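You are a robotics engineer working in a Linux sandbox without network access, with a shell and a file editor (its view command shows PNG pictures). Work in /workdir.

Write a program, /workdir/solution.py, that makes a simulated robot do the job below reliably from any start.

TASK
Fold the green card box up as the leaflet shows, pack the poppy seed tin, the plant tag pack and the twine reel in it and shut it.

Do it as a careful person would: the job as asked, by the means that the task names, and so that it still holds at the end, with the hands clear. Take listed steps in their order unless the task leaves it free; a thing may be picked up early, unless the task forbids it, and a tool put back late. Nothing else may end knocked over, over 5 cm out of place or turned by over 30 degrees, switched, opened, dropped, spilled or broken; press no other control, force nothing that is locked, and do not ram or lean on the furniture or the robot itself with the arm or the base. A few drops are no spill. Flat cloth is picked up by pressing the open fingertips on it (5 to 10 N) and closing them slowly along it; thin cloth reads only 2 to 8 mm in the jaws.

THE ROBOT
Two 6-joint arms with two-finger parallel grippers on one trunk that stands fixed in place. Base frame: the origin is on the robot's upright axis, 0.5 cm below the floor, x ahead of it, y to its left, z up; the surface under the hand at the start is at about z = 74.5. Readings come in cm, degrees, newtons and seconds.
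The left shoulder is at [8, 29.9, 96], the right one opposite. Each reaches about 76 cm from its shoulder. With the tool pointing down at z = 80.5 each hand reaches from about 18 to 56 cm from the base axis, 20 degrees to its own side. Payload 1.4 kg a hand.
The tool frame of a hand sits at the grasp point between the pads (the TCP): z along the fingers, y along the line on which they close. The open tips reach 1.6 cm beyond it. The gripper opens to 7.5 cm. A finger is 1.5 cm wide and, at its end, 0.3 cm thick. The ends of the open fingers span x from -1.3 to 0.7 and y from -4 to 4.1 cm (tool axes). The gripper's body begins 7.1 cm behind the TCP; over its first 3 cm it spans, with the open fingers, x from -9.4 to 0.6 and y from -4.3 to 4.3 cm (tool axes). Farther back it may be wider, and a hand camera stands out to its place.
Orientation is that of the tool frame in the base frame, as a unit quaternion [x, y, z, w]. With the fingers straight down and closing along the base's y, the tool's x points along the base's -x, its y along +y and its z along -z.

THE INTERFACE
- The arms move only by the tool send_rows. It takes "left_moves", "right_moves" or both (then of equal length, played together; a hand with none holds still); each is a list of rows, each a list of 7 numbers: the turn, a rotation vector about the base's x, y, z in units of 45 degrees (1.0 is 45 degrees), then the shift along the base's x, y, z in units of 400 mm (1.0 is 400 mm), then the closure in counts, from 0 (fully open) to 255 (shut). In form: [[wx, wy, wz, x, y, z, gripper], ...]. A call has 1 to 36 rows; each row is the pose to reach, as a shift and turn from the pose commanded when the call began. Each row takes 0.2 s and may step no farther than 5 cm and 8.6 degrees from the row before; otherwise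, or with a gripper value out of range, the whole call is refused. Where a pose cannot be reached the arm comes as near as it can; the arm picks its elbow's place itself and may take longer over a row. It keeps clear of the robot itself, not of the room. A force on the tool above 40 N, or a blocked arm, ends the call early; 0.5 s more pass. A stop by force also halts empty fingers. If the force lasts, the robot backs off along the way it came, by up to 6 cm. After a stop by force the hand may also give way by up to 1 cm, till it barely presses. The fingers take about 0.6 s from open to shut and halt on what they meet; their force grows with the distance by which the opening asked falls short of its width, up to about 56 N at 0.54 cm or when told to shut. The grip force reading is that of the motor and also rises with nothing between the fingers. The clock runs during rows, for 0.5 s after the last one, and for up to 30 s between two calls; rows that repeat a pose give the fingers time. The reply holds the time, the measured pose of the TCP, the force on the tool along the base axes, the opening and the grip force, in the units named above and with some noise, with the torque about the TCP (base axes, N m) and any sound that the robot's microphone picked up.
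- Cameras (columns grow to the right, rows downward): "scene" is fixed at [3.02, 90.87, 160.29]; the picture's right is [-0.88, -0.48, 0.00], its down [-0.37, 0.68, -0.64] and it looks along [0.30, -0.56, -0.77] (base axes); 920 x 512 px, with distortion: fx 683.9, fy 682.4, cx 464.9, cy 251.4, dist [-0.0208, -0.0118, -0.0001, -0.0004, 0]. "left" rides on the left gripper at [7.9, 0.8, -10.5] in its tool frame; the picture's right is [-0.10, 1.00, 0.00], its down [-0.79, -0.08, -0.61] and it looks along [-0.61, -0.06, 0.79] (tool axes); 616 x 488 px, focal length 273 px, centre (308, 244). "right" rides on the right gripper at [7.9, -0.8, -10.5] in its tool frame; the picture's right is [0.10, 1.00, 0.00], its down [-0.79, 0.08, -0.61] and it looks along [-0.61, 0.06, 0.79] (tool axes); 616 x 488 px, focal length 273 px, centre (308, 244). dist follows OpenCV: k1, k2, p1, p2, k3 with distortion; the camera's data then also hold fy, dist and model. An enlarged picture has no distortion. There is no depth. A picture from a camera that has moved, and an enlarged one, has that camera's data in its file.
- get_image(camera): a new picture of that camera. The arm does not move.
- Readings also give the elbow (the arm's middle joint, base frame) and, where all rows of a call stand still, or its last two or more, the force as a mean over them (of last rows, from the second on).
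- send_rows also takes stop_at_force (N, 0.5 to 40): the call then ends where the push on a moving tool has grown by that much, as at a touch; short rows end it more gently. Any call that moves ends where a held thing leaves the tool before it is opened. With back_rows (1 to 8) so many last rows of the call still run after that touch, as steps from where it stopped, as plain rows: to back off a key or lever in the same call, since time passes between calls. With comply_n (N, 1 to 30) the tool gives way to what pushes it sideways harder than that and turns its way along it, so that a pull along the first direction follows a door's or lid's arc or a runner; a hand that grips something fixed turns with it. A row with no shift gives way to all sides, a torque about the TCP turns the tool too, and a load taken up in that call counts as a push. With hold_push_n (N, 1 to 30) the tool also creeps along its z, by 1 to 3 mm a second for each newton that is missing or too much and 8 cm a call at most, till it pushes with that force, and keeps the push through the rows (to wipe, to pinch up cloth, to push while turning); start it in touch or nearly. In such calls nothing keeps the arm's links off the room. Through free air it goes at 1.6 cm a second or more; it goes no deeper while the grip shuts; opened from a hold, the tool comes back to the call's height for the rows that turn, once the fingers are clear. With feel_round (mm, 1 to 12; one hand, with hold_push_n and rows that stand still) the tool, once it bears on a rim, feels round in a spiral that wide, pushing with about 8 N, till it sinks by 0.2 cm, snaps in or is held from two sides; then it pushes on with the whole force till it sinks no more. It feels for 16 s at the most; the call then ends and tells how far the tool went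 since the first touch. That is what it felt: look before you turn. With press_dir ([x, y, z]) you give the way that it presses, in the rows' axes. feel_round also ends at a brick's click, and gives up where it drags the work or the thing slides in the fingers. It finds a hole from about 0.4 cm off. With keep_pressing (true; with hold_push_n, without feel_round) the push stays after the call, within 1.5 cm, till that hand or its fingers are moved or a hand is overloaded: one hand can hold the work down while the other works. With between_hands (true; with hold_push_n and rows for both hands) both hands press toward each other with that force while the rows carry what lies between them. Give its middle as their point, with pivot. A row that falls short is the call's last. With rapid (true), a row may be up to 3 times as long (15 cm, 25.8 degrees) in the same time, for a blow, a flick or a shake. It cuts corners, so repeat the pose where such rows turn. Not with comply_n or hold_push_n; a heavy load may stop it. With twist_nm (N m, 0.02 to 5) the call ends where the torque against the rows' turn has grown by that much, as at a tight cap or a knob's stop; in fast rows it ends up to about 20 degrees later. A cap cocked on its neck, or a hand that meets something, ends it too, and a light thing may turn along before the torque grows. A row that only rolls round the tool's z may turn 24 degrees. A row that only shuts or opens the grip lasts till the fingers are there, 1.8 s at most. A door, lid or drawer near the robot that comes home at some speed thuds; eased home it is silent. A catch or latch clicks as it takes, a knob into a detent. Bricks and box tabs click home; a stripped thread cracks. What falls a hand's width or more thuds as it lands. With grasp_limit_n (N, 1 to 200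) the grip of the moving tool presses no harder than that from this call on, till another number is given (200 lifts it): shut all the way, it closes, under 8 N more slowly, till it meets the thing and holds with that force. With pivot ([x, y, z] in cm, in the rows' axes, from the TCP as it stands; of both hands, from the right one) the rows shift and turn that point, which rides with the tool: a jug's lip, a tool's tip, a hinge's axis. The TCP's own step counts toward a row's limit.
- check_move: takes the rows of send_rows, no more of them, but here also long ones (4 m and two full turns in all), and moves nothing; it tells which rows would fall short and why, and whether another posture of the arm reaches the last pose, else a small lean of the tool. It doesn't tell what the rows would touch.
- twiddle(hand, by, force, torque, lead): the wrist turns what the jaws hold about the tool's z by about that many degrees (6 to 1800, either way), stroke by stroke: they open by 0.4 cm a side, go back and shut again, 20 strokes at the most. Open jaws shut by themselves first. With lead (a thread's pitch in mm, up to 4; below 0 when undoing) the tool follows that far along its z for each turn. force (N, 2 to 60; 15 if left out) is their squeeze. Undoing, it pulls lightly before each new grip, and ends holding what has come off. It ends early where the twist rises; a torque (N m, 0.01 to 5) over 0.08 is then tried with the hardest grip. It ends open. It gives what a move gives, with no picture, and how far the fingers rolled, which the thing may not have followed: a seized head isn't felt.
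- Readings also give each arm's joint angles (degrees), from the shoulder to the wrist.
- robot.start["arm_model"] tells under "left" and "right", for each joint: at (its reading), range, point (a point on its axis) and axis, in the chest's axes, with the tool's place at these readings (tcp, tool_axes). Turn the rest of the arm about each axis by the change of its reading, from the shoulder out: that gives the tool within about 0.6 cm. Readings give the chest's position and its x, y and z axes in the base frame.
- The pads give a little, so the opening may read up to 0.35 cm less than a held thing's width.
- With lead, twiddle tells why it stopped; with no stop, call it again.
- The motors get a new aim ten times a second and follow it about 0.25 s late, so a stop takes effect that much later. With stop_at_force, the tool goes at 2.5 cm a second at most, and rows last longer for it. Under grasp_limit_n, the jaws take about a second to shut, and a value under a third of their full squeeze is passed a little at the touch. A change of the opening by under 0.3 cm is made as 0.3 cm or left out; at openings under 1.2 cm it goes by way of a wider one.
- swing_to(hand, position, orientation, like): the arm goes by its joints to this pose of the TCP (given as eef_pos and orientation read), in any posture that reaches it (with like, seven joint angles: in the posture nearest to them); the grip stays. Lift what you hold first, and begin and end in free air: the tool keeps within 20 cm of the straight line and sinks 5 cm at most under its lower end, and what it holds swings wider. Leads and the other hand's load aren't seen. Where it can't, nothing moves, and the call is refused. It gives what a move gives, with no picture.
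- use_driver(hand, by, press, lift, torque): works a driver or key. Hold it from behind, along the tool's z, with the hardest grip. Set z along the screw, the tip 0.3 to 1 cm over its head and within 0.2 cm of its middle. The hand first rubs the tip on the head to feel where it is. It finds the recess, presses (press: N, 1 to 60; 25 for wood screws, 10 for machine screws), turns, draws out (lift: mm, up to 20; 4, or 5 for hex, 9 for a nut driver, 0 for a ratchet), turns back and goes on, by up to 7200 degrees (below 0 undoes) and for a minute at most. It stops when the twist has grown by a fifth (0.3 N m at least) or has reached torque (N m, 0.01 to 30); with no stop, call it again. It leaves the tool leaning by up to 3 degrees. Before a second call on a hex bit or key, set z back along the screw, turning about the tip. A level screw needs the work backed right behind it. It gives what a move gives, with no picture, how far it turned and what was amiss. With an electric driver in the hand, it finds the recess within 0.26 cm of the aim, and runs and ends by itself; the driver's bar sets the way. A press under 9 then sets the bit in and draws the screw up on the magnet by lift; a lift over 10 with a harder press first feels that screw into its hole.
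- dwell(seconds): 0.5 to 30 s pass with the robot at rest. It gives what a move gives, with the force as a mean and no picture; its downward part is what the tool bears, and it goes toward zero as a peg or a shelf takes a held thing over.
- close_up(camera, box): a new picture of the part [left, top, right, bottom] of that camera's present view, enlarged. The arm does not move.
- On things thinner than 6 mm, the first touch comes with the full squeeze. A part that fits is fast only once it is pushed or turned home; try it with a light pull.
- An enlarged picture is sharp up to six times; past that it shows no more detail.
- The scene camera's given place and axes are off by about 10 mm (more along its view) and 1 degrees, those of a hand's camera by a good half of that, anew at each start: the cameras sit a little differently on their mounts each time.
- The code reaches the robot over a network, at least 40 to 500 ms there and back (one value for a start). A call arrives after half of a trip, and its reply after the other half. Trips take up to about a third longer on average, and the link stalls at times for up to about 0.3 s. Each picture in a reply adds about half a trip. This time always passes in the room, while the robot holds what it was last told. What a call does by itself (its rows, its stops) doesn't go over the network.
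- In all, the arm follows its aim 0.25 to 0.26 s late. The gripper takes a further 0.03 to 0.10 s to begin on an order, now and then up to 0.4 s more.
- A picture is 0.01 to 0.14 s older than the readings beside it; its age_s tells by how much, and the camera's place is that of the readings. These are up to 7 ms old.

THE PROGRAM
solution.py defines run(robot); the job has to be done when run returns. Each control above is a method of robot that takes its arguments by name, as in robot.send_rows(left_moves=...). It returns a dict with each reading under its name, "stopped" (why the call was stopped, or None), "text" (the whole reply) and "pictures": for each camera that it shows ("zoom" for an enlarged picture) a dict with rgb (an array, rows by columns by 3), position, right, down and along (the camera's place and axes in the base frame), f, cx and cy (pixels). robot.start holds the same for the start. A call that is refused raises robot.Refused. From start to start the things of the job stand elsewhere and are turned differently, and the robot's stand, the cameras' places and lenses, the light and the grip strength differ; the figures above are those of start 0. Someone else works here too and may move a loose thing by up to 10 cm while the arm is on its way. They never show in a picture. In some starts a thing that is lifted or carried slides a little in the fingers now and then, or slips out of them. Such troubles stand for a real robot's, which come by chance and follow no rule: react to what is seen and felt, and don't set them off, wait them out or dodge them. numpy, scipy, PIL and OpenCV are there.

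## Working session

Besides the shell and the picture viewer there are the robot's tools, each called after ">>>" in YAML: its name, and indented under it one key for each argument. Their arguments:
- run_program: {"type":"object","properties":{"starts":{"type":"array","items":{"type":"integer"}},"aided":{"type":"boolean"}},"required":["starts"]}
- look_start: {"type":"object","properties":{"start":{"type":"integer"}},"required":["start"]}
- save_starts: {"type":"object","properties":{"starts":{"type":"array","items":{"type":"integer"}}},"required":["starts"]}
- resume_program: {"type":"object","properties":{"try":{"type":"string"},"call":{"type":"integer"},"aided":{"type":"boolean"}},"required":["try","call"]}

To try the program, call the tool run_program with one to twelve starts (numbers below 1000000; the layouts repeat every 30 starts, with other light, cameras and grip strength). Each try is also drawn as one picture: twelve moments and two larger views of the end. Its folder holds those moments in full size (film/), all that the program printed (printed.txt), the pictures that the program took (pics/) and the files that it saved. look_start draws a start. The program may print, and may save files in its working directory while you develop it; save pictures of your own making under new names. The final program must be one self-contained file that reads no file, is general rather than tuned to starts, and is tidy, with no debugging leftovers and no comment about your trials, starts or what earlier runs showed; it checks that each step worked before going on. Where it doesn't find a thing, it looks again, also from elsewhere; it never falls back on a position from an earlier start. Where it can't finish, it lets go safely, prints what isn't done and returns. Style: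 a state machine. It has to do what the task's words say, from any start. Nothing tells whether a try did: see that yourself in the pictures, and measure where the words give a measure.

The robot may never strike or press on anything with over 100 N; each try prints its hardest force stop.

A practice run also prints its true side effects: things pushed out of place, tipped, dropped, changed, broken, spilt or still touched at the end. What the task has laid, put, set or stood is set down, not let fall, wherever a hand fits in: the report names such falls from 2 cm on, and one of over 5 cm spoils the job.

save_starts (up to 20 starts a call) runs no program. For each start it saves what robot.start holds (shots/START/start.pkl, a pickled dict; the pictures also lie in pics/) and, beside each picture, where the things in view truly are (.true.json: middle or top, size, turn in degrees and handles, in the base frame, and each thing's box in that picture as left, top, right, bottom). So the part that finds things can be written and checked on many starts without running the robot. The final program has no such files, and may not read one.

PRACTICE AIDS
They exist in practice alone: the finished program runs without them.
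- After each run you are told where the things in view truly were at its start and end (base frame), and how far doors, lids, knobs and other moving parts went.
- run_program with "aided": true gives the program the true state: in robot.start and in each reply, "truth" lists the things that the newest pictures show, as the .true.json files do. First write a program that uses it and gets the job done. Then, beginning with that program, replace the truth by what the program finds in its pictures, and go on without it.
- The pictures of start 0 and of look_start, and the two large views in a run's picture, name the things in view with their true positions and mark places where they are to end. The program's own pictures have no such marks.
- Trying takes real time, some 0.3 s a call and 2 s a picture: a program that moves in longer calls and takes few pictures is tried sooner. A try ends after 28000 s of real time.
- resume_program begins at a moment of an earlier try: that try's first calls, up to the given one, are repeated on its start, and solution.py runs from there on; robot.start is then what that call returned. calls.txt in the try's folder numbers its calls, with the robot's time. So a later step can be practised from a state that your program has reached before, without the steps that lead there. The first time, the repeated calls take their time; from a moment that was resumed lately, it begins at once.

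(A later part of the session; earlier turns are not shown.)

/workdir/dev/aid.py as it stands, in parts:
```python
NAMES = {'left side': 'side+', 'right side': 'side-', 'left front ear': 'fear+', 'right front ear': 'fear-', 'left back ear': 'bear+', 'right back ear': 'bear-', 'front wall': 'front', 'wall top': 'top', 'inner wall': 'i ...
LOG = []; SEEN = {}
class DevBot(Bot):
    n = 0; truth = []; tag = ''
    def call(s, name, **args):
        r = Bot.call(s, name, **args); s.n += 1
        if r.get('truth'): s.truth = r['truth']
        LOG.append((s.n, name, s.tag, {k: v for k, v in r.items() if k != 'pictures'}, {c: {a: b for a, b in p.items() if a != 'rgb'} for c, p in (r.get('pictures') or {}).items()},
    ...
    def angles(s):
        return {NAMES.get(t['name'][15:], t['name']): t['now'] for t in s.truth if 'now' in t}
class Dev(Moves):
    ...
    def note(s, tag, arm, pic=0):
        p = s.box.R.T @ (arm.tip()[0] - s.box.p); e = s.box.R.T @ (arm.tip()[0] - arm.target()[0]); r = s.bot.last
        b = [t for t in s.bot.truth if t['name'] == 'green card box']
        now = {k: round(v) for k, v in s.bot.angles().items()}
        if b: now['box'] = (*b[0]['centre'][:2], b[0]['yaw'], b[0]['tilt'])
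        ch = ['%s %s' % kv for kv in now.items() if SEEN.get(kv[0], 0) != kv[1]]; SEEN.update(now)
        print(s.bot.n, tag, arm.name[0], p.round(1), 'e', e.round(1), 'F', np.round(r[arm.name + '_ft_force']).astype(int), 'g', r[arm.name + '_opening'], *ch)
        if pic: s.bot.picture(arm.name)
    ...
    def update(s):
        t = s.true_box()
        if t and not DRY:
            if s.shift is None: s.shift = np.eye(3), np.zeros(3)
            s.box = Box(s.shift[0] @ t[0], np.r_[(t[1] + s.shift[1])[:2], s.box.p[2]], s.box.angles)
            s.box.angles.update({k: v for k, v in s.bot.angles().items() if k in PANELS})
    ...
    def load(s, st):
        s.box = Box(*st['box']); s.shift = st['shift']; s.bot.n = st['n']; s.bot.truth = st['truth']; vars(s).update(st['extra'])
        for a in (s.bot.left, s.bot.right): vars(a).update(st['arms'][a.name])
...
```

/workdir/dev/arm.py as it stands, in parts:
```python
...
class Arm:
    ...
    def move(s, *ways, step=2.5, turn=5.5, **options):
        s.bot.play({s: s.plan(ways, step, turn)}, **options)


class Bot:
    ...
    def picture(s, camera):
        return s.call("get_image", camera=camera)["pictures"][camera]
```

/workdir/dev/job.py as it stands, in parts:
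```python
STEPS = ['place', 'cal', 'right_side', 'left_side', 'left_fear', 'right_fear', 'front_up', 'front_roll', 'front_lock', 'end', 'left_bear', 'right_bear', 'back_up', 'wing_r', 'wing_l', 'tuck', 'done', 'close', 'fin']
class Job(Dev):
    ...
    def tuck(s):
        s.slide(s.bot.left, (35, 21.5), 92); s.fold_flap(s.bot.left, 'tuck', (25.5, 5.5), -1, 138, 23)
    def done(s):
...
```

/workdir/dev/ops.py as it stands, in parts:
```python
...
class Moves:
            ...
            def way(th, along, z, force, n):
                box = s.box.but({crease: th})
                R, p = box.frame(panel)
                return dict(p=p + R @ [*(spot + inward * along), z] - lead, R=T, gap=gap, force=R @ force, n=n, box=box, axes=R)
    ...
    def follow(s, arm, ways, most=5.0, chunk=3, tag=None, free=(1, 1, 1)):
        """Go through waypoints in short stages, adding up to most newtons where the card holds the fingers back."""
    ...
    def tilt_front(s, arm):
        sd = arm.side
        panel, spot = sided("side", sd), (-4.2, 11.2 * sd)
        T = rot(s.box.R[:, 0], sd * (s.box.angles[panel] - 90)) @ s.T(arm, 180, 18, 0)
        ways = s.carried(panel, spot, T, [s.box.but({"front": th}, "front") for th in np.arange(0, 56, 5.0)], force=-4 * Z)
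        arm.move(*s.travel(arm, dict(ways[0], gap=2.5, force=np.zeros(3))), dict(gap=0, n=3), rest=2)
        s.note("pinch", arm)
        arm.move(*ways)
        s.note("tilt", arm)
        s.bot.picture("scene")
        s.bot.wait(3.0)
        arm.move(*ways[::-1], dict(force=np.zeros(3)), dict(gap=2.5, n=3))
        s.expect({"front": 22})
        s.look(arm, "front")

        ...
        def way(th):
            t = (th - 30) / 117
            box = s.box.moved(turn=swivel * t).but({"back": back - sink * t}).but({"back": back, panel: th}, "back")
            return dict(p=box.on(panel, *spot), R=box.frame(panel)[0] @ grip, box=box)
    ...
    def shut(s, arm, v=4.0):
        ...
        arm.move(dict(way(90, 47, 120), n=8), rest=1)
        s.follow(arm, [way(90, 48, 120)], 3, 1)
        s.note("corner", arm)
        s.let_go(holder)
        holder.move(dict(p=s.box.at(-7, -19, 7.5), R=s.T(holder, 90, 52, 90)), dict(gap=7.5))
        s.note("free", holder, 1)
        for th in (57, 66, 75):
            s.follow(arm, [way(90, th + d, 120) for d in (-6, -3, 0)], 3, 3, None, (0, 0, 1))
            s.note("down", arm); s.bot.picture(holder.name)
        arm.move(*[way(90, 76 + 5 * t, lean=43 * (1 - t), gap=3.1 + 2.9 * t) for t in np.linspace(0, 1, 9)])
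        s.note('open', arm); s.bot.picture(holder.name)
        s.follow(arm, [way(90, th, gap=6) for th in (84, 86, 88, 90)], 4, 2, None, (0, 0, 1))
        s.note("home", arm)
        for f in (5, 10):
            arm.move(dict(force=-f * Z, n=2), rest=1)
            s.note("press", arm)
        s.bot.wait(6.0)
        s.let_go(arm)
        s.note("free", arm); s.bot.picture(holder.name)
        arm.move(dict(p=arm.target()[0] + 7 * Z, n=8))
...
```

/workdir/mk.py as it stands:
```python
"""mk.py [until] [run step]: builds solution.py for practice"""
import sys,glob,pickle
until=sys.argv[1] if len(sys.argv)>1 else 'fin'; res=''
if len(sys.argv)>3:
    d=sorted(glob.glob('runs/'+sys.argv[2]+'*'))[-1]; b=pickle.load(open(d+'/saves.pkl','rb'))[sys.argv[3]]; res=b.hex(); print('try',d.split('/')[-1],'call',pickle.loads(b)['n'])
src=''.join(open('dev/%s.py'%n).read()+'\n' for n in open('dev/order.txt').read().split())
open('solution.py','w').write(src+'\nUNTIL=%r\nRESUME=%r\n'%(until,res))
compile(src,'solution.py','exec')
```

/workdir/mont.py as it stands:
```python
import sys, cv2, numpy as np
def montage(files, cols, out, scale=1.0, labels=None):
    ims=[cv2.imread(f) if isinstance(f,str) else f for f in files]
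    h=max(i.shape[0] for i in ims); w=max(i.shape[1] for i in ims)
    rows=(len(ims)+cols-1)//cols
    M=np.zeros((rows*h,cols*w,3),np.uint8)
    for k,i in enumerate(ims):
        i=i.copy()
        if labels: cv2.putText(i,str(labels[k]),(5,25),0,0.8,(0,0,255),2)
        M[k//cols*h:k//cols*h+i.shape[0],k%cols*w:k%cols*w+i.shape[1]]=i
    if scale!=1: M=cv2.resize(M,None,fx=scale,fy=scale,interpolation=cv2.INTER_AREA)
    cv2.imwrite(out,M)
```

```bash
cd /workdir && sed -i "s/'tuck', (25.5, 5.5), -1, 138, 23)/'tuck', (25.5, 5.5), -1, 130, 23)/; s/'done', 'close'/'done', 'goods', 'close'/" dev/job.py && python3 - <<'E'
s=open('dev/aid.py').read()
s=s.replace("LOG = []; SEEN = {}","""LOG = []; SEEN = {}
import builtins
def print(*a):
    if not DRY:
        with open('notes.txt', 'a') as f: builtins.print(*a, file=f)
    if a and a[0] in ('FAIL', 'END'): builtins.print(*a)""")
open('dev/aid.py','w').write(s)
s=open('dev/ops.py').read()
s=s.replace('s.note("down", arm); s.bot.picture(holder.name)','s.note("down", arm)').replace("s.note('open', arm); s.bot.picture(holder.name)","s.note('open', arm)").replace('        s.bot.picture("scene")\n','')
open('dev/ops.py','w').write(s)
E
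python3 mk.py
```

```text
(no output)
```

>>> run_program:
  starts: [0,9,15,26,8]
  aided: true

```text
start 0: the program ran to its end; ended at 236 s after 124 calls; force stops 0; side effects: swap box left side is still touched; picture: runs/064_start0/film.png
truly, at the start (base frame, cm): green card box middle [35.3, 22.9, 74.6], turned -87.0 degrees; poppy seed tin middle [25.6, -6.9, 75.9], turned -83.0 degrees; green card box inside top [35.5, 22.9, 74.8], turned -87.0 degrees; plant tag pack middle [33.9, -5.9, 75.8], turned -79.0 degrees; twine reel middle [42.2, -5.0, 75.9], turned -83.0 degrees; green card box left side middle [34.6, 34.9, 74.6], turned to 0.0 degrees (shut 90.0, open 0.0); goods tray middle [33.9, -5.9, 75.0], turned -83.0 degrees; green card box front wall middle [26.3, 22.3, 74.6], turned to -0.0 degrees (shut 90.0, open 0.0); green card box back wall middle [44.3, 23.4, 74.6], turned to -0.0 degrees (shut 90.0, open 0.0); green card box left front ear middle [25.4, 34.3, 74.6], turned to -0.0 degrees (shut 90.0, open 0.0); green card box left back ear middle [43.6, 35.4, 74.6], turned to 0.0 degrees (shut 90.0, open 0.0); green card box wall top middle [23.6, 22.1, 74.6], turned to -0.0 degrees (shut 90.0, open 0.0); green card box right front ear middle [26.8, 10.3, 74.6], turned to -0.0 degrees (shut 90.0, open 0.0); green card box inner wall middle [21.0, 22.0, 74.6], turned to 0.0 degrees (shut 90.0, open 0.0); green card box right side middle [36.1, 10.9, 74.6], turned to 0.0 degrees (shut 90.0, open 0.0); green card box lid middle [52.8, 23.9, 74.6], turned to -0.0 degrees (shut 90.0, open 0.0)
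truly, at the end (base frame, cm): green card box middle [37.1, 18.8, 79.1], turned -83.0 degrees; poppy seed tin middle [25.6, -6.9, 75.9], turned -83.0 degrees; green card box inside top [37.1, 18.8, 79.3], turned -83.0 degrees; plant tag pack middle [33.9, -5.9, 75.8], turned -79.0 degrees; twine reel middle [42.2, -5.0, 75.9], turned -83.0 degrees; green card box left side middle [34.2, 28.5, 80.8], turned to 81.8 degrees (shut 90.0, open 0.0); green card box left front ear middle [29.2, 25.0, 76.5], turned to 77.5 degrees (shut 90.0, open 0.0); green card box front wall middle [29.8, 17.9, 74.6], turned to 41.5 degrees (shut 90.0, open 0.0); green card box right back ear middle [43.6, 9.2, 86.7], turned to -0.9 degrees (shut 90.0, open 0.0); green card box wall top middle [27.1, 17.6, 74.6], turned to 1.4 degrees (shut 90.0, open 0.0); green card box left back ear middle [40.9, 29.4, 86.8], turned to -0.8 degrees (shut 90.0, open 0.0); green card box right side middle [36.9, 8.4, 80.8], turned to 72.7 degrees (shut 90.0, open 0.0); green card box inner wall middle [24.5, 17.2, 74.7], turned to 1.1 degrees (shut 90.0, open 0.0); green card box back wall middle [43.8, 19.7, 85.1], turned to -0.8 degrees (shut 90.0, open 0.0); goods tray middle [33.9, -5.9, 75.0], turned -83.0 degrees; green card box right lid wing middle [51.7, 9.7, 90.8], turned to 0.0 degrees (shut 90.0, open 0.0)
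truly, parts that move: green card box left side turns from 90 (shut) to 0 (open) degrees: 0 at the start, 0 to 139.9 on the way, 81.8 at the end; green card box front wall turns from 90 (shut) to 0 (open) degrees: -0 at the start, -0 to 41.5 on the way, 41.5 at the end; green card box back wall turns from 90 (shut) to 0 (open) degrees: -0 at the start, -0.8 to -0 on the way, -0.8 at the end; green card box left front ear turns from 90 (shut) to 0 (open) degrees: -0 at the start, -11.2 to 131.7 on the way, 77.5 at the end; green card box left back ear turns from 90 (shut) to 0 (open) degrees: 0 at the start, -11.2 to 0 on the way, -0.8 at the end; green card box wall top turns from 90 (shut) to 0 (open) degrees: -0 at the start, -0 to 1.4 on the way, 1.4 at the end; green card box right front ear turns from 90 (shut) to 0 (open) degrees: -0 at the start, -5.4 to 116.5 on the way, 63.6 at the end; green card box inner wall turns from 90 (shut) to 0 (open) degrees: 0 at the start, 0 to 1.1 on the way, 1.1 at the end
FAIL front_up Stopped("row 11 (row 11: the arm would meet the robot's body; short by 0.7 cm and 5.0 degrees)")

start 9: the program ran to its end; ended at 216 s after 117 calls; force stops 0; side effects: swap box is still touched; picture: runs/064_start9/film.png
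truly, at the start (base frame, cm): green card box middle [38.9, 20.1, 73.6], turned -96.0 degrees; poppy seed tin middle [29.4, -10.0, 74.8], turned -86.0 degrees; green card box inside top [39.1, 20.1, 73.7], turned -96.0 degrees; plant tag pack middle [37.5, -9.4, 74.7], turned -82.0 degrees; twine reel middle [45.6, -8.9, 74.8], turned -86.0 degrees; green card box front wall middle [29.9, 21.0, 73.6], turned to -0.0 degrees (shut 90.0, open 0.0); green card box wall top middle [27.2, 21.2, 73.6], turned to -0.0 degrees (shut 90.0, open 0.0); green card box inner wall middle [24.6, 21.5, 73.6], turned to 0.0 degrees (shut 90.0, open 0.0); green card box left front ear middle [30.9, 32.9, 73.6], turned to -0.0 degrees (shut 90.0, open 0.0); green card box left side middle [40.1, 32.1, 73.6], turned to 0.0 degrees (shut 90.0, open 0.0); green card box right front ear middle [28.5, 9.0, 73.6], turned to -0.0 degrees (shut 90.0, open 0.0); green card box right side middle [37.7, 8.1, 73.6], turned to 0.0 degrees (shut 90.0, open 0.0); green card box back wall middle [47.9, 19.2, 73.6], turned to -0.0 degrees (shut 90.0, open 0.0); green card box left back ear middle [49.0, 31.2, 73.6], turned to 0.0 degrees (shut 90.0, open 0.0); green card box right back ear middle [46.7, 7.3, 73.6], turned to 0.0 degrees (shut 90.0, open 0.0); goods tray middle [37.5, -9.4, 74.0], turned -86.0 degrees
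truly, at the end (base frame, cm): green card box middle [40.4, 14.3, 73.6], turned -92.0 degrees; poppy seed tin middle [29.4, -10.0, 74.8], turned -86.0 degrees; green card box inside top [40.6, 14.3, 73.7], turned -92.0 degrees; plant tag pack middle [37.5, -9.4, 74.7], turned -82.0 degrees; twine reel middle [45.6, -8.9, 74.8], turned -86.0 degrees; green card box left back ear middle [49.8, 24.0, 75.9], turned to -0.7 degrees (shut 90.0, open 0.0); green card box left side middle [40.9, 24.3, 75.9], turned to 80.7 degrees (shut 90.0, open 0.0); green card box inner wall middle [26.9, 14.9, 77.1], turned to 0.6 degrees (shut 90.0, open 0.0); green card box back wall middle [49.5, 13.9, 73.6], turned to 0.0 degrees (shut 90.0, open 0.0); green card box wall top middle [29.3, 14.8, 75.8], turned to 1.4 degrees (shut 90.0, open 0.0); green card box left front ear middle [33.7, 21.8, 76.4], turned to 75.2 degrees (shut 90.0, open 0.0); green card box right front ear middle [32.5, 6.7, 76.7], turned to 63.5 degrees (shut 90.0, open 0.0); green card box front wall middle [31.7, 14.7, 74.6], turned to 26.5 degrees (shut 90.0, open 0.0); green card box left lid wing middle [58.7, 24.5, 73.6], turned to 0.0 degrees (shut 90.0, open 0.0); green card box lid middle [57.9, 13.6, 73.6], turned to -0.0 degrees (shut 90.0, open 0.0); green card box right back ear middle [49.0, 3.5, 75.8], turned to -0.8 degrees (shut 90.0, open 0.0)
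truly, parts that move: green card box front wall turns from 90 (shut) to 0 (open) degrees: -0 at the start, -0 to 52.5 on the way, 26.5 at the end; green card box wall top turns from 90 (shut) to 0 (open) degrees: -0 at the start, -0 to 1.4 on the way, 1.4 at the end; green card box inner wall turns from 90 (shut) to 0 (open) degrees: 0 at the start, 0 to 0.6 on the way, 0.6 at the end; green card box left front ear turns from 90 (shut) to 0 (open) degrees: -0 at the start, -7.2 to 135 on the way, 75.2 at the end; green card box left side turns from 90 (shut) to 0 (open) degrees: 0 at the start, 0 to 137.9 on the way, 80.7 at the end; green card box right front ear turns from 90 (shut) to 0 (open) degrees: -0 at the start, -8.8 to 116.5 on the way, 63.5 at the end; green card box right side turns from 90 (shut) to 0 (open) degrees: 0 at the start, 0 to 138.7 on the way, 70.1 at the end; green card box back wall turns from 90 (shut) to 0 (open) degrees: -0 at the start, -0.8 to -0 on the way, 0 at the end
FAIL front_roll Stopped("row 14 (row 14: the arm would meet the robot's body; short by 1.5 cm and 1.0 degrees)")

start 15: the program ran to its end; ended at 684 s after 262 calls; force stops 0; side effects: swap box lid is still touched; picture: runs/064_start15/film.png
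truly, at the start (base frame, cm): green card box middle [44.6, 17.6, 73.7], turned -99.0 degrees; poppy seed tin middle [28.9, -8.6, 74.9], turned -93.0 degrees; green card box inside top [44.7, 17.6, 73.9], turned -99.0 degrees; plant tag pack middle [37.8, -9.0, 74.8], turned -89.0 degrees; twine reel middle [46.6, -9.4, 74.9], turned -93.0 degrees; moisture meter middle [17.3, -60.9, 90.5], turned 87.0 degrees; green card box inner wall middle [30.4, 19.7, 73.7], turned to 0.0 degrees (shut 90.0, open 0.0); green card box wall top middle [33.0, 19.4, 73.7], turned to -0.0 degrees (shut 90.0, open 0.0); seedling tray middle [44.1, -66.4, 92.8], turned 87.0 degrees; green card box front wall middle [35.6, 18.9, 73.7], turned to -0.0 degrees (shut 90.0, open 0.0); green card box right front ear middle [33.6, 7.1, 73.7], turned to -0.0 degrees (shut 90.0, open 0.0); green card box left front ear middle [37.2, 30.8, 73.7], turned to -0.0 degrees (shut 90.0, open 0.0); green card box right side middle [42.8, 5.7, 73.7], turned to 0.0 degrees (shut 90.0, open 0.0); green card box left side middle [46.4, 29.5, 73.7], turned to 0.0 degrees (shut 90.0, open 0.0); green card box back wall middle [53.5, 16.2, 73.7], turned to -0.0 degrees (shut 90.0, open 0.0); copper watering jug middle [-4.2, -66.2, 95.8], turned -73.0 degrees
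truly, at the end (base frame, cm): green card box middle [35.0, 18.1, 73.7], turned -81.0 degrees; poppy seed tin middle [31.4, -10.1, 74.9], turned -94.0 degrees; green card box inside top [35.2, 18.2, 73.9], turned -81.0 degrees; plant tag pack middle [32.4, 17.8, 74.7], turned -83.0 degrees; twine reel middle [36.9, 22.7, 74.8], turned -55.0 degrees; green card box lid flap middle [33.6, 17.9, 86.4], turned to 85.1 degrees (shut 90.0, open 0.0); green card box lid middle [39.1, 18.8, 82.9], turned to 58.5 degrees (shut 90.0, open 0.0); green card box left lid wing middle [36.1, 27.6, 82.0], turned to 91.2 degrees (shut 90.0, open 0.0); green card box wall top middle [28.8, 17.1, 78.4], turned to 89.9 degrees (shut 90.0, open 0.0); goods tray middle [38.3, -8.3, 74.2], turned -93.0 degrees; green card box front wall middle [28.4, 17.0, 76.1], turned to 89.4 degrees (shut 90.0, open 0.0); green card box left front ear middle [27.7, 23.8, 76.1], turned to 89.6 degrees (shut 90.0, open 0.0); green card box right lid wing middle [39.1, 9.4, 82.0], turned to 86.0 degrees (shut 90.0, open 0.0); green card box left side middle [33.5, 27.7, 76.1], turned to 89.2 degrees (shut 90.0, open 0.0); green card box right side middle [36.6, 8.6, 76.1], turned to 89.2 degrees (shut 90.0, open 0.0); green card box right front ear middle [29.9, 10.4, 76.1], turned to 89.6 degrees (shut 90.0, open 0.0)
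truly, parts that move: green card box inner wall turns from 90 (shut) to 0 (open) degrees: 0 at the start, 0 to 109.6 on the way, 89.3 at the end; green card box wall top turns from 90 (shut) to 0 (open) degrees: -0 at the start, -0 to 98.4 on the way, 89.9 at the end; green card box front wall turns from 90 (shut) to 0 (open) degrees: -0 at the start, -0 to 90.6 on the way, 89.4 at the end; green card box right front ear turns from 90 (shut) to 0 (open) degrees: -0 at the start, -6.8 to 118.6 on the way, 89.6 at the end; green card box left front ear turns from 90 (shut) to 0 (open) degrees: -0 at the start, -7.2 to 134.3 on the way, 89.6 at the end; green card box right side turns from 90 (shut) to 0 (open) degrees: 0 at the start, 0 to 137.8 on the way, 89.2 at the end; green card box left side turns from 90 (shut) to 0 (open) degrees: 0 at the start, 0 to 138 on the way, 89.2 at the end; green card box back wall turns from 90 (shut) to 0 (open) degrees: -0 at the start, -0.9 to 90.5 on the way, 85.5 at the end

start 26: the program ran to its end; ended at 201 s after 112 calls; force stops 0; side effects: swap box left side is still touched; picture: runs/064_start26/film.png
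truly, at the start (base frame, cm): green card box middle [43.7, 12.6, 74.4], turned -87.0 degrees; poppy seed tin middle [35.6, -13.9, 75.7], turned -87.0 degrees; green card box inside top [43.9, 12.6, 74.6], turned -87.0 degrees; plant tag pack middle [43.6, -13.4, 75.6], turned -83.0 degrees; twine reel middle [51.6, -13.0, 75.7], turned -87.0 degrees; green card box wall top middle [32.0, 12.0, 74.4], turned to -0.0 degrees (shut 90.0, open 0.0); green card box inner wall middle [29.4, 11.8, 74.4], turned to 0.0 degrees (shut 90.0, open 0.0); green card box front wall middle [34.7, 12.1, 74.4], turned to -0.0 degrees (shut 90.0, open 0.0); green card box left front ear middle [33.8, 24.1, 74.4], turned to -0.0 degrees (shut 90.0, open 0.0); green card box right front ear middle [35.1, 0.1, 74.4], turned to -0.0 degrees (shut 90.0, open 0.0); green card box left side middle [43.1, 24.6, 74.4], turned to 0.0 degrees (shut 90.0, open 0.0); green card box right side middle [44.4, 0.6, 74.4], turned to 0.0 degrees (shut 90.0, open 0.0); goods tray middle [43.6, -13.4, 74.9], turned -87.0 degrees; green card box back wall middle [52.7, 13.1, 74.4], turned to -0.0 degrees (shut 90.0, open 0.0); green card box left back ear middle [52.0, 25.1, 74.4], turned to 0.0 degrees (shut 90.0, open 0.0); green card box right back ear middle [53.3, 1.1, 74.4], turned to 0.0 degrees (shut 90.0, open 0.0)
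truly, at the end (base frame, cm): green card box middle [37.2, 10.3, 79.1], turned -84.0 degrees; poppy seed tin middle [35.6, -13.9, 75.7], turned -87.0 degrees; green card box inside top [37.2, 10.3, 79.3], turned -84.0 degrees; plant tag pack middle [43.6, -13.4, 75.6], turned -83.0 degrees; twine reel middle [51.6, -13.0, 75.7], turned -87.0 degrees; green card box left side middle [34.6, 20.1, 80.7], turned to 82.0 degrees (shut 90.0, open 0.0); green card box left front ear middle [29.7, 16.8, 76.2], turned to 78.6 degrees (shut 90.0, open 0.0); green card box front wall middle [30.0, 9.7, 74.4], turned to 43.9 degrees (shut 90.0, open 0.0); green card box right back ear middle [43.1, 0.5, 86.9], turned to -1.1 degrees (shut 90.0, open 0.0); green card box wall top middle [27.4, 9.4, 74.4], turned to 1.4 degrees (shut 90.0, open 0.0); green card box left back ear middle [41.0, 20.8, 86.9], turned to -0.6 degrees (shut 90.0, open 0.0); green card box right side middle [36.6, -0.1, 80.7], turned to 73.2 degrees (shut 90.0, open 0.0); green card box inner wall middle [24.7, 9.1, 74.5], turned to 0.5 degrees (shut 90.0, open 0.0); green card box back wall middle [43.7, 11.0, 85.3], turned to -0.8 degrees (shut 90.0, open 0.0); green card box right lid wing middle [51.1, 0.7, 91.3], turned to 0.0 degrees (shut 90.0, open 0.0); goods tray middle [43.6, -13.4, 74.9], turned -87.0 degrees
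truly, parts that move: green card box wall top turns from 90 (shut) to 0 (open) degrees: -0 at the start, -0 to 1.4 on the way, 1.4 at the end; green card box inner wall turns from 90 (shut) to 0 (open) degrees: 0 at the start, 0 to 0.5 on the way, 0.5 at the end; green card box front wall turns from 90 (shut) to 0 (open) degrees: -0 at the start, -0 to 43.9 on the way, 43.9 at the end; green card box left front ear turns from 90 (shut) to 0 (open) degrees: -0 at the start, -9.8 to 126.9 on the way, 78.6 at the end; green card box right front ear turns from 90 (shut) to 0 (open) degrees: -0 at the start, -3.6 to 116.3 on the way, 65.7 at the end; green card box left side turns from 90 (shut) to 0 (open) degrees: 0 at the start, 0 to 139.2 on the way, 82 at the end; green card box right side turns from 90 (shut) to 0 (open) degrees: 0 at the start, 0 to 136.2 on the way, 73.2 at the end; green card box back wall turns from 90 (shut) to 0 (open) degrees: -0 at the start, -0.8 to -0 on the way, -0.8 at the end
FAIL front_up Stopped("row 11 (row 11: the arm would meet the robot's body; short by 0.4 cm and 3.0 degrees)")

start 8: the program ran to its end; ended at 42 s after 21 calls; force stops 0; side effects: none; picture: runs/064_start8/film.png
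truly, at the start (base frame, cm): green card box middle [49.3, 24.3, 73.5], turned -87.0 degrees; poppy seed tin middle [41.2, -2.2, 74.7], turned -87.0 degrees; green card box inside top [49.5, 24.4, 73.6], turned -87.0 degrees; plant tag pack middle [49.3, -1.7, 74.7], turned -83.0 degrees; twine reel middle [57.3, -1.2, 74.7], turned -87.0 degrees; moisture meter middle [34.3, -55.4, 90.3], turned 93.0 degrees; green card box inner wall middle [35.0, 23.5, 73.5], turned to 0.0 degrees (shut 90.0, open 0.0); green card box wall top middle [37.6, 23.7, 73.5], turned to -0.0 degrees (shut 90.0, open 0.0); green card box front wall middle [40.3, 23.8, 73.5], turned to -0.0 degrees (shut 90.0, open 0.0); green card box right front ear middle [40.8, 11.8, 73.5], turned to -0.0 degrees (shut 90.0, open 0.0); copper watering jug middle [13.5, -62.9, 95.6], turned -67.0 degrees; green card box left front ear middle [39.4, 35.8, 73.5], turned to -0.0 degrees (shut 90.0, open 0.0); green card box right side middle [50.0, 12.3, 73.5], turned to 0.0 degrees (shut 90.0, open 0.0); green card box left side middle [48.6, 36.3, 73.5], turned to 0.0 degrees (shut 90.0, open 0.0); green card box back wall middle [58.3, 24.9, 73.5], turned to -0.0 degrees (shut 90.0, open 0.0); green card box right back ear middle [58.9, 12.9, 73.5], turned to 0.0 degrees (shut 90.0, open 0.0)
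truly, at the end (base frame, cm): green card box middle [41.4, 22.2, 73.5], turned -85.0 degrees; poppy seed tin middle [41.2, -2.2, 74.7], turned -87.0 degrees; green card box inside top [41.6, 22.2, 73.6], turned -85.0 degrees; twine reel middle [57.3, -1.2, 74.7], turned -87.0 degrees; green card box front wall middle [32.4, 21.5, 73.5], turned to 0.0 degrees (shut 90.0, open 0.0); green card box wall top middle [29.7, 21.3, 73.5], turned to -0.0 degrees (shut 90.0, open 0.0); green card box inner wall middle [27.1, 21.1, 73.5], turned to -0.0 degrees (shut 90.0, open 0.0); green card box right side middle [42.4, 10.2, 73.5], turned to 0.0 degrees (shut 90.0, open 0.0); green card box right front ear middle [33.2, 9.5, 73.5], turned to 0.0 degrees (shut 90.0, open 0.0); green card box back wall middle [50.4, 22.9, 73.5], turned to -0.0 degrees (shut 90.0, open 0.0); green card box left side middle [40.5, 34.2, 73.5], turned to 0.0 degrees (shut 90.0, open 0.0); green card box left front ear middle [31.3, 33.4, 73.5], turned to 0.0 degrees (shut 90.0, open 0.0); green card box right back ear middle [51.3, 11.0, 73.5], turned to 0.0 degrees (shut 90.0, open 0.0); green card box left back ear middle [49.4, 34.9, 73.5], turned to 0.0 degrees (shut 90.0, open 0.0); green card box lid middle [58.9, 23.6, 73.5], turned to -0.0 degrees (shut 90.0, open 0.0); green card box right lid wing middle [60.0, 12.7, 73.5], turned to 0.0 degrees (shut 90.0, open 0.0)
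truly, parts that move: green card box inner wall turns from 90 (shut) to 0 (open) degrees: 0 at the start, 0 to 0 on the way, -0 at the end; green card box wall top turns from 90 (shut) to 0 (open) degrees: -0 at the start, -0 to -0 on the way, -0 at the end; green card box front wall turns from 90 (shut) to 0 (open) degrees: -0 at the start, -0 to -0 on the way, 0 at the end; green card box right front ear turns from 90 (shut) to 0 (open) degrees: -0 at the start, -0 to -0 on the way, 0 at the end; green card box left front ear turns from 90 (shut) to 0 (open) degrees: -0 at the start, -0 to -0 on the way, 0 at the end; green card box right side turns from 90 (shut) to 0 (open) degrees: 0 at the start, 0 to 0 on the way, 0 at the end; green card box left side turns from 90 (shut) to 0 (open) degrees: 0 at the start, 0 to 0 on the way, 0 at the end; green card box back wall turns from 90 (shut) to 0 (open) degrees: -0 at the start, -0 to -0 on the way, -0 at the end
FAIL cal Unreachable('the right hand cannot reach the box')
```

```bash
cd /workdir; sed -n '/== front_lock/,$p' runs/064_start15/notes.txt | grep -v "^TEXT.*left'\]" | cut -c1-150 | sed 's/  */ /g'
```

```text
== front_lock 142 t 265.8
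TEXT 144 ['heard: click, click']
144 press r [-4. -3.1 2.9] e [-0.2 -0.2 -0.3] F [ 1 -1 12] g 0.0 top 81 inner 98 box (40.3, 14.8, -95.0, 0)
145 press r [-4.1 -3.2 2.7] e [-0.4 -0.3 -0.5] F [ 4 -1 22] g 0.0 top 84 inner 95 front 89
146 press r [-4.4 -3.7 1.8] e [-0.7 -0.8 -1.4] F [ 6 0 26] g 0.0 top 91 inner 88
148 look r [-3.5 -3.1 5. ] e [ 0.2 -0.2 -0.2] F [ 0 0 -1] g 0.0 top 94 side+ 90 inner 85 side- 90
== end 150 t 283.9
152 pinch l [-0.7 -9.9 1.9] e [-0.7 -0.2 -0.6] F [0 0 1] g 0.2 box (40.3, 14.7, -95.0, 0)
154 look l [ -0.3 -10. 6. ] e [-0.3 -0.3 -0.5] F [ 0 0 -1] g 2.5 box (38.4, 15.1, -91.0, 0)
== left_bear 154 t 297.6
163 ear l [3.9 6.7 1.9] e [-0.3 0.2 -0.5] F [ 5 -1 -1] g 0.0 bear+ 144 box (38.4, 15.2, -91.0, 0)
165 look l [8.5 6.9 1.9] e [-0.3 -0. -0.5] F [-6 1 0] g 0.0 bear+ 83
== right_bear 165 t 322.6
176 ear r [ 5.1 -6.3 2.1] e [ 0.4 -0.4 -0.3] F [7 3 0] g 0.0 bear- 139 inner 86 box (38.3, 15.1, -92.0, 0)
178 look r [ 9.2 -7. 2.4] e [ 0.3 -0.1 0. ] F [-7 -4 0] g 0.0 bear- 79
== back_up 178 t 349.1
181 pinch l [1.4 9.7 1.4] e [-1.1 0.1 -1.2] F [0 0 2] g 0.2
182 near l [-5.3 9.5 4.4] e [-0. -0.1 -0.4] F [ 2 0 -1] g 0.2 side+ 89 bear+ 82 inner 94 top 85 back 25 bear- 81 lid 4 box (31.3, 15.2, -91.0, 29)
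183 tilt l [-1. 9.5 5.4] e [ 0.2 -0.1 0.9] F [-3 0 11] g 0.2 side+ 90 bear+ 89 back 78 lid 0 bear- 88 box (36.0, 14.9, -92.0, 78)
184 tilt l [-1. 9.5 5.4] e [ 0.2 -0.1 0.9] F [-2 0 12] g 0.2 bear- 89
186 look l [2.9 9.5 7.3] e [ 0.4 -0.1 0.3] F [ 0 1 -4] g 2.5 bear+ 85 back 36 bear- 84 box (37.0, 15.5, -92.0, 0)
== wing_r 186 t 390.1
187 pinch l [-0.7 -9.8 1.8] e [-0.7 -0.1 -0.7] F [-1 2 2] g 0.22 side- 89 box (37.0, 15.6, -92.0, 0)
189 look l [ 0. -9.9 6.1] e [ 0. -0.2 -0.5] F [ 0 0 -3] g 2.5 side- 90 bear- 85 back 35 box (36.2, 20.1, -133.0, 0)
190 pinch l [ 16.4 -11. 7.8] e [-0.4 -0.1 -0.6] F [ 0 -4 -2] g 0.22 wing- 29 bear- 84 lid 2 back 33 box (36.6, 20.2, -133.0, 2)
191 over l [16.7 -7.3 7.5] e [-0. 0.3 -0.9] F [-4 0 2] g 0.22 wing- 143 lid 6 box (37.4, 20.1, -135.0, 6)
195 look l [14.1 -8.1 12. ] e [ 0. -0.1 -0.3] F [ 2 -2 0] g 3.02 wing- 86 lid 0 back 32 box (35.3, 20.2, -130.0, 0)
== wing_l 195 t 438.0
196 pinch l [-0.5 -9.9 1.8] e [-0.5 -0.2 -0.7] F [0 0 2] g 0.2 box (35.5, 20.4, -130.0, 0)
198 look l [-0.2 -9.6 5.9] e [-0.2 0.1 -0.6] F [-1 0 -2] g 2.5 back 33 lid -1 box (34.2, 20.6, -65.0, 0)
199 pinch l [16.8 11.1 7.1] e [-0.5 0.2 -0.7] F [0 0 2] g 0.2 wing+ 30 lid 3 back 32 box (34.4, 20.3, -64.0, 5)
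200 over l [18.6 -2. 7.1] e [-0.2 -0.2 -0.6] F [-4 4 3] g 0.2 wing+ 153 lid 7 box (34.8, 20.8, -93.0, 8)
204 look l [14.7 8. 11.7] e [ 0. -0.1 -0.3] F [3 0 0] g 2.99 wing+ 92 lid -1 box (34.5, 20.8, -79.0, 0)
== tuck 204 t 486.1
205 pinch l [-0.7 -9.7 1.8] e [-0.7 -0. -0.8] F [0 0 1] g 0.2 box (34.3, 20.9, -78.0, 0)
207 look l [-0.2 -9.6 6.1] e [-0.2 0. -0.4] F [ 0 1 -1] g 2.52 box (34.6, 20.9, 1.0, 0)
209 pinch l [21.7 6.2 9.9] e [-0.4 0.7 -0.5] F [-2 0 3] g 0.29 tuck 27 lid 3 box (34.7, 20.6, 1.0, 3)
210 over l [21.4 5.9 3.3] e [-0.5 0.4 -1.3] F [-3 2 3] g 0.27 tuck 130 box (34.7, 20.6, 0.0, 26)
214 look l [19. 5.6 13.7] e [-0. 0.1 -0.5] F [ 0 1 -2] g 3.04 tuck 76 lid 0 back 33 box (34.8, 20.2, 0.0, 0)
== done 214 t 542.8
215 pinch l [-0.2 -9.2 1.8] e [-0.2 0.5 -0.7] F [0 1 1] g 0.2 box (34.5, 20.2, 1.0, 0)
217 look l [-0.2 -9.7 5.9] e [-0.2 -0.1 -0.6] F [ 0 0 -2] g 2.5 box (37.3, 16.3, -91.0, 0)
== goods 218 t 561.4
220 grip r [ 9.1 -26. 0.5] e [-0.1 -0.3 -0.3] F [1 0 2] g 4.18
221 put r [2. 4.4 0.8] e [-0.2 -0.4 0.2] F [-1 -2 6] g 4.19 box (37.5, 16.5, -88.0, 0)
225 grip r [ -7.3 -24.8 2.1] e [1.2 0.1 1.3] F [-3 -3 16] g 0.0 box (37.5, 16.6, -88.0, 0)
226 put r [ 2.2 -4.8 0.5] e [-0. -0.8 -0.1] F [1 1 5] g 0.0
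230 grip r [ 0.6 -25. 0.4] e [-0.1 -0.2 -0.3] F [0 1 4] g 3.19 side- 89 bear- 82 back 29 box (37.9, 16.7, -89.0, 0)
231 put r [-2.5 0.2 0.7] e [-0.2 -0.4 0.1] F [1 2 6] g 3.19 bear+ 84 lid -1 box (37.7, 16.7, -89.0, 0)
233 look r [-2.3 0.4 5.9] e [ 0. -0.2 -1.7] F [ 1 0 -3] g 4.03 box (37.4, 16.6, -90.0, 0)
== close 233 t 621.9
239 up l [ 1.5 3.9 12.9] e [-1.6 -0.1 -0.8] F [ 4 -1 -1] g 7.51 lid 12 top 90 inner 89 front 90 bear- 89 bear+ 89 box (37.1, 17.2, -87.0, 0)
242 half l [-4.3 4. 11. ] e [-0.3 -0. -0.1] F [4 0 2] g 7.51 lid 41 front 89 side+ 89 box (35.9, 17.8, -81.0, 0)
245 corner l [-2.4 4.2 10.6] e [-0.7 0.2 -0.1] F [ 2 -1 1] g 3.29 tuck 143 lid 39 back 90 box (35.3, 17.9, -78.0, 0)
247 free r [ -7.1 -19.7 7. ] e [-0.1 -0.7 -0.5] F [ 0 1 -3] g 7.49 tuck 146 bear+ 90
249 down l [-3.5 3.9 9.2] e [-1. -0.1 -0.1] F [ 2 -1 3] g 3.04 tuck 147 lid 52
250 down l [-3.8 4. 7.2] e [-0.7 0. -0.6] F [ 0 -1 4] g 3.08 lid 72 bear+ 89 back 84 box (35.4, 18.0, -79.0, 0)
251 down l [-4.1 4.1 5.6] e [-0.6 0.1 -0.6] F [-1 0 4] g 3.1 tuck 146 lid 81 wing+ 91 back 86 box (35.6, 18.1, -80.0, 0)
252 open l [-4.9 3.8 6.1] e [ 0.6 -0.2 -0.2] F [0 1 1] g 5.99 tuck 94 lid 82 back 88 box (36.1, 17.9, -81.0, 0)
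254 home l [-6. 4.1 4.9] e [-0.4 0.1 0.1] F [1 0 7] g 5.99 lid 90 tuck 90 back 90 bear+ 90 box (35.4, 18.2, -81.0, 0)
255 press l [-6.1 3.9 4.9] e [-0.4 -0.1 0. ] F [ 0 1 11] g 5.99
256 press l [-6. 4. 4.9] e [-0.3 -0. -0. ] F [ 1 -1 16] g 5.99
258 free l [-5.3 3.7 7.2] e [ 0.4 -0.3 0.3] F [1 0 0] g 5.99 lid 77 back 86
261 free l [-5.5 3.8 14. ] e [ 0.2 -0.2 0.1] F [ 1 0 -1] g 5.99 tuck 85 lid 58 box (35.0, 18.1, -81.0, 0)
262 free l [-5.5 3.8 14. ] e [ 0.2 -0.2 0.1] F [ 1 0 -1] g 5.99
== fin 262 t 683.9
```

```bash
cd /workdir && python3 - <<'E'
s=open('dev/ops.py').read()
s=s.replace("        s.note('open', arm)\n","        s.note('open', arm); s.update()\n")
a=s.index("        s.follow(arm, [way(90, th, gap=6) for th in (84")
s=s[:a]+'''        for last, f in ((85, 2.3), (86.5, 2.3), (88, 2.3), (89, 2.3), (90, 2.3), (90, 5), (90, 10)):
            arm.move(*[way(90, th, gap=6) for th in np.linspace(80, last, 8)], dict(force=-f * Z, n=2), rest=8)
            print('IN', last, f, [s.bot.angles().get(k) for k in ('back', 'lid', 'tuck', 'top', 'wing+', 'wing-')])
            arm.move(*[way(90, th, gap=6) for th in np.linspace(last, 78, 8)], rest=3)
            print('OUT', [s.bot.angles().get(k) for k in ('back', 'lid', 'tuck')])
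'''
open('dev/ops.py','w').write(s)
s=open('dev/aid.py').read()
s=s.replace("('FAIL', 'END')","('FAIL', 'END', 'IN', 'OUT')")
open('dev/aid.py','w').write(s)
E
python3 mk.py fin 064_start15 close
```

```text
try 064_start15 call 233
```

>>> resume_program:
  try: "064_start15"
  call: 233
  aided: true

```text
start 15: the program ran to its end; ended at 706 s after 32 calls; force stops 0; side effects: none; picture: runs/065_start15/film.png
truly, at the start (base frame, cm): green card box middle [44.6, 17.6, 73.7], turned -99.0 degrees; poppy seed tin middle [28.9, -8.6, 74.9], turned -93.0 degrees; green card box inside top [44.7, 17.6, 73.9], turned -99.0 degrees; plant tag pack middle [37.8, -9.0, 74.8], turned -89.0 degrees; twine reel middle [46.6, -9.4, 74.9], turned -93.0 degrees; moisture meter middle [17.3, -60.9, 90.5], turned 87.0 degrees; green card box inner wall middle [30.4, 19.7, 73.7], turned to 0.0 degrees (shut 90.0, open 0.0); green card box wall top middle [33.0, 19.4, 73.7], turned to -0.0 degrees (shut 90.0, open 0.0); seedling tray middle [44.1, -66.4, 92.8], turned 87.0 degrees; green card box front wall middle [35.6, 18.9, 73.7], turned to -0.0 degrees (shut 90.0, open 0.0); green card box right front ear middle [33.6, 7.1, 73.7], turned to -0.0 degrees (shut 90.0, open 0.0); green card box left front ear middle [37.2, 30.8, 73.7], turned to -0.0 degrees (shut 90.0, open 0.0); green card box right side middle [42.8, 5.7, 73.7], turned to 0.0 degrees (shut 90.0, open 0.0); green card box left side middle [46.4, 29.5, 73.7], turned to 0.0 degrees (shut 90.0, open 0.0); green card box back wall middle [53.5, 16.2, 73.7], turned to -0.0 degrees (shut 90.0, open 0.0); copper watering jug middle [-4.2, -66.2, 95.8], turned -73.0 degrees
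truly, at the end (base frame, cm): green card box middle [34.4, 18.9, 73.7], turned -81.0 degrees; poppy seed tin middle [31.4, -10.1, 74.9], turned -94.0 degrees; green card box inside top [34.6, 18.9, 73.9], turned -81.0 degrees; plant tag pack middle [31.8, 18.6, 74.7], turned -83.0 degrees; twine reel middle [36.4, 23.4, 74.8], turned -55.0 degrees; green card box wall top middle [28.1, 17.9, 78.5], turned to 85.1 degrees (shut 90.0, open 0.0); green card box inner wall middle [28.5, 18.0, 76.2], turned to 94.0 degrees (shut 90.0, open 0.0); green card box lid flap middle [29.0, 18.1, 76.0], turned to 84.6 degrees (shut 90.0, open 0.0); green card box lid middle [35.1, 19.0, 78.2], turned to 95.0 degrees (shut 90.0, open 0.0); green card box front wall middle [27.8, 17.9, 76.1], turned to 89.4 degrees (shut 90.0, open 0.0); green card box left front ear middle [27.1, 24.6, 76.1], turned to 89.6 degrees (shut 90.0, open 0.0); green card box left lid wing middle [33.5, 28.0, 76.4], turned to 91.6 degrees (shut 90.0, open 0.0); green card box left side middle [33.0, 28.4, 76.1], turned to 89.8 degrees (shut 90.0, open 0.0); green card box right front ear middle [29.2, 11.3, 76.1], turned to 89.6 degrees (shut 90.0, open 0.0); goods tray middle [38.3, -8.3, 74.2], turned -93.0 degrees; green card box left back ear middle [39.6, 26.8, 76.1], turned to 89.4 degrees (shut 90.0, open 0.0)
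truly, parts that move: green card box inner wall turns from 90 (shut) to 0 (open) degrees: 0 at the start, 0 to 109.6 on the way, 94 at the end; green card box wall top turns from 90 (shut) to 0 (open) degrees: -0 at the start, -0 to 98.4 on the way, 85.1 at the end; green card box front wall turns from 90 (shut) to 0 (open) degrees: -0 at the start, -0 to 90.6 on the way, 89.4 at the end; green card box right front ear turns from 90 (shut) to 0 (open) degrees: -0 at the start, -6.8 to 118.6 on the way, 89.6 at the end; green card box left front ear turns from 90 (shut) to 0 (open) degrees: -0 at the start, -7.2 to 134.3 on the way, 89.6 at the end; green card box right side turns from 90 (shut) to 0 (open) degrees: 0 at the start, 0 to 137.8 on the way, 88.8 at the end; green card box left side turns from 90 (shut) to 0 (open) degrees: 0 at the start, 0 to 138 on the way, 89.8 at the end; green card box back wall turns from 90 (shut) to 0 (open) degrees: -0 at the start, -0.9 to 90.5 on the way, 87.5 at the end
IN 85 2.3 [89.9, 89.2, 90.8, 85.1, 91.8, None]
OUT [86.4, 83.3, 92.3]
IN 86.5 2.3 [87.4, 93.4, 86.3, 85.1, 91.6, None]
OUT [87.4, 93.3, 86.3]
IN 88 2.3 [None, 94.8, 84.9, 85.1, 91.6, None]
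OUT [87.5, 94.7, 85.0]
IN 89 2.3 [None, 95.5, 84.1, 85.1, 91.6, None]
OUT [87.5, 95.0, 84.7]
IN 90 2.3 [None, 95.6, 84.1, 85.1, 91.6, None]
OUT [87.5, 95.0, 84.6]
IN 90 5 [None, 95.6, 84.1, 85.1, 91.6, None]
OUT [87.5, 95.0, 84.6]
IN 90 10 [None, 95.6, 84.1, 85.1, 91.6, None]
OUT [None, 95.0, 84.6]
```

```bash
cd /workdir && cat dev/top.py; python3 dev/top.py 3,33,5,35,22,28; python3 - <<'E'
import pickle
L=pickle.load(open('runs/064_start0/log.pkl','rb'))
print([x for x in L[-1][3]['text'].split('\n') if not x.startswith(('left','right','chest'))], L[-1][3]['stopped'])
import glob
for d in sorted(glob.glob('runs/0[3-6]*')):
  try: L=pickle.load(open(d+'/log.pkl','rb'))
  except: continue
  last={}
  for l in L:
    for t in l[3].get('truth') or []:
        if t['name'] in('poppy seed tin','twine reel','plant tag pack','goods tray'):
            c=t['centre']; o=last.get(t['name'],c)
            if abs(c[0]-o[0])+abs(c[1]-o[1])>1 and c[1]<0: print(d,l[0],l[2],t['name'],o,c,l[3].get('right_eef_pos'))
            last[t['name']]=c
E
```

```text
import sys,pickle,json,numpy as np,cv2
sys.path.insert(0,'.')
from mont import montage
ims=[]
for st in map(int,sys.argv[1].split(',')):
    S=pickle.load(open(f'shots/{st}/start.pkl','rb')); T={t['name']:t for t in json.load(open(f'shots/{st}/pics/000_scene.true.json'))['things']}
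    z=T['green card box']['centre'][2]; k=3
    X,Y=np.meshgrid(np.arange(95,0,-1/k),np.arange(70,-45,-1/k),indexing='ij'); P=np.stack([X,Y,0*X+z],-1)
    out=np.zeros(X.shape+(3,),np.uint8)
    for cam in ('scene',):
        p=S['pictures'][cam]; R=np.array([p['right'],p['down'],p['along']]).T; d=(P-p['position'])@R
        x=d[...,0]/d[...,2]; y=d[...,1]/d[...,2]; r2=x*x+y*y; D=p.get('dist',[0]*5); f=1+D[0]*r2+D[1]*r2*r2
        out=cv2.remap(p['rgb'][...,::-1].copy(),(x*f*p['f']+p['cx']).astype('f4'),(y*f*p.get('fy',p['f'])+p['cy']).astype('f4'),cv2.INTER_LINEAR)
    for x in (20,40,60): cv2.line(out,(0,(95-x)*k),(12,(95-x)*k),(0,0,255),2); cv2.line(out,(70*k-4,(95-x)*k),(70*k+4,(95-x)*k),(0,0,255),1)
    cv2.putText(out,str(st),(5,22),0,.7,(0,0,255),2); ims.append(out)
montage(ims,5,'m.png')
['time_s: 236.1'] None
runs/030_start21 122 front_up poppy seed tin [30.1, -10.3, 75.3] [31.1, -9.7, 76.5] [27.6, 1.62, 75.77]
runs/030_start21 123 front_up poppy seed tin [31.1, -9.7, 76.5] [30.6, -10.3, 75.3] [27.05, 3.94, 76.01]
runs/064_start15 224 goods poppy seed tin [28.9, -8.6, 74.9] [30.9, -11.0, 74.9] [28.45, -9.35, 77.17]
runs/064_start15 225 goods poppy seed tin [30.9, -11.0, 74.9] [31.4, -10.1, 74.9] [29.89, -8.6, 77.26]
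runs/064_start15 225 goods goods tray [37.8, -9.0, 74.2] [38.1, -8.3, 74.2] [29.89, -8.6, 77.26]
```

View /workdir/m.png

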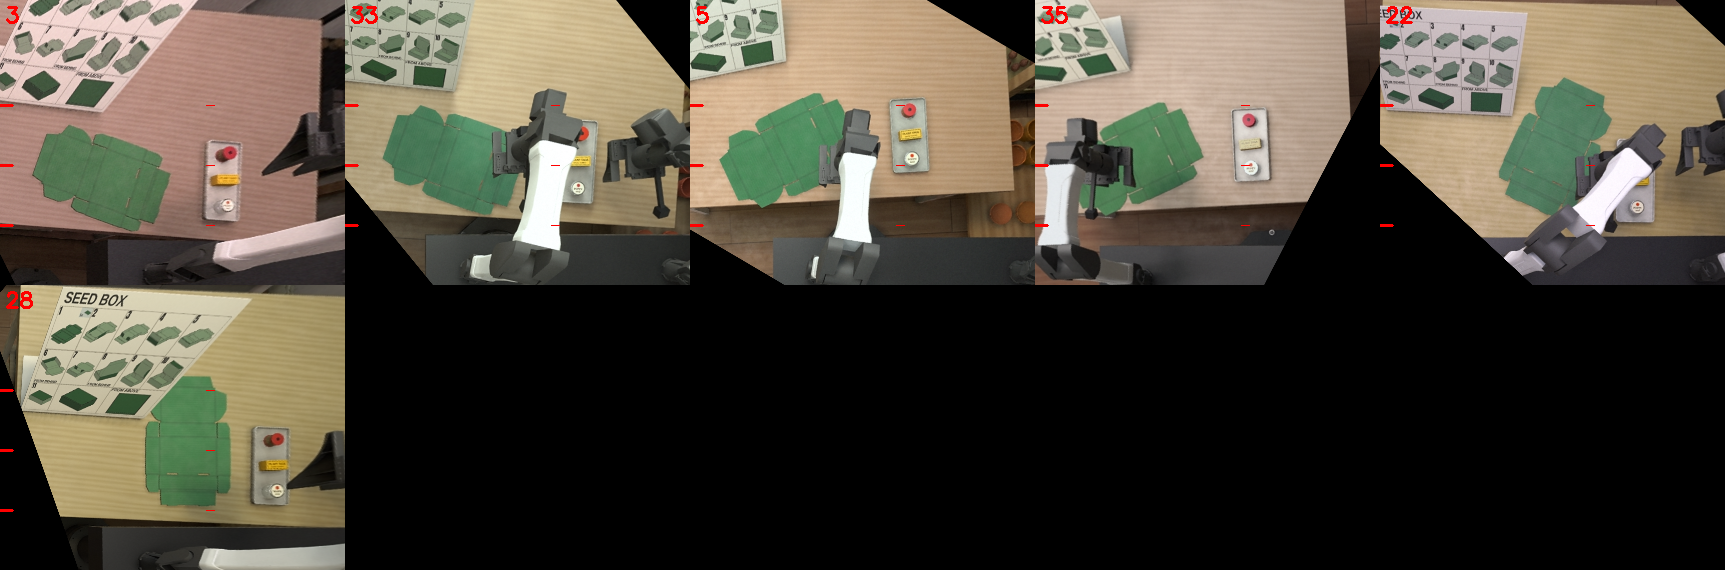

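```bash
cd /workdir && python3 - <<'E'
import pickle
for r in ('064_start0','064_start9'):
  L=pickle.load(open('runs/%s/log.pkl'%r,'rb'))
  print([x for x in L[-1][3]['text'].split('\n') if len(x)>70], L[-1][3]['stopped'])
E
for y in 8 13 22; do echo == $y; python3 dev/dry.py 41 $y 0 | sed -n '1,12p' | python3 -c "
import sys,re
for l in sys.stdin:
    w=l.split()
    if w[0]=='FAIL': print(l.strip()); continue
    print(w[0],' '.join(a+' '+b for a,b in zip(w[1::2],w[2::2]) if not re.match(r'[lr]\.finger/(?!goods)',a) and a!='-far'))"; done
```

```text
["left hand out of reach, approached as far as the arm can: row 11 (row 11: the arm would meet the robot's body; short by 0.7 cm and 5.0 degrees)"] None
["right hand out of reach, approached as far as the arm can: row 14 (row 14: the arm would meet the robot's body; short by 1.5 cm and 1.0 degrees)", 'chest axes: [[1.0, 0.0, 0.0003], [0.0, 1.0, 0.0001], [-0.0003, -0.0001, 1.0]]'] None
== 8
== 13
== 22
```

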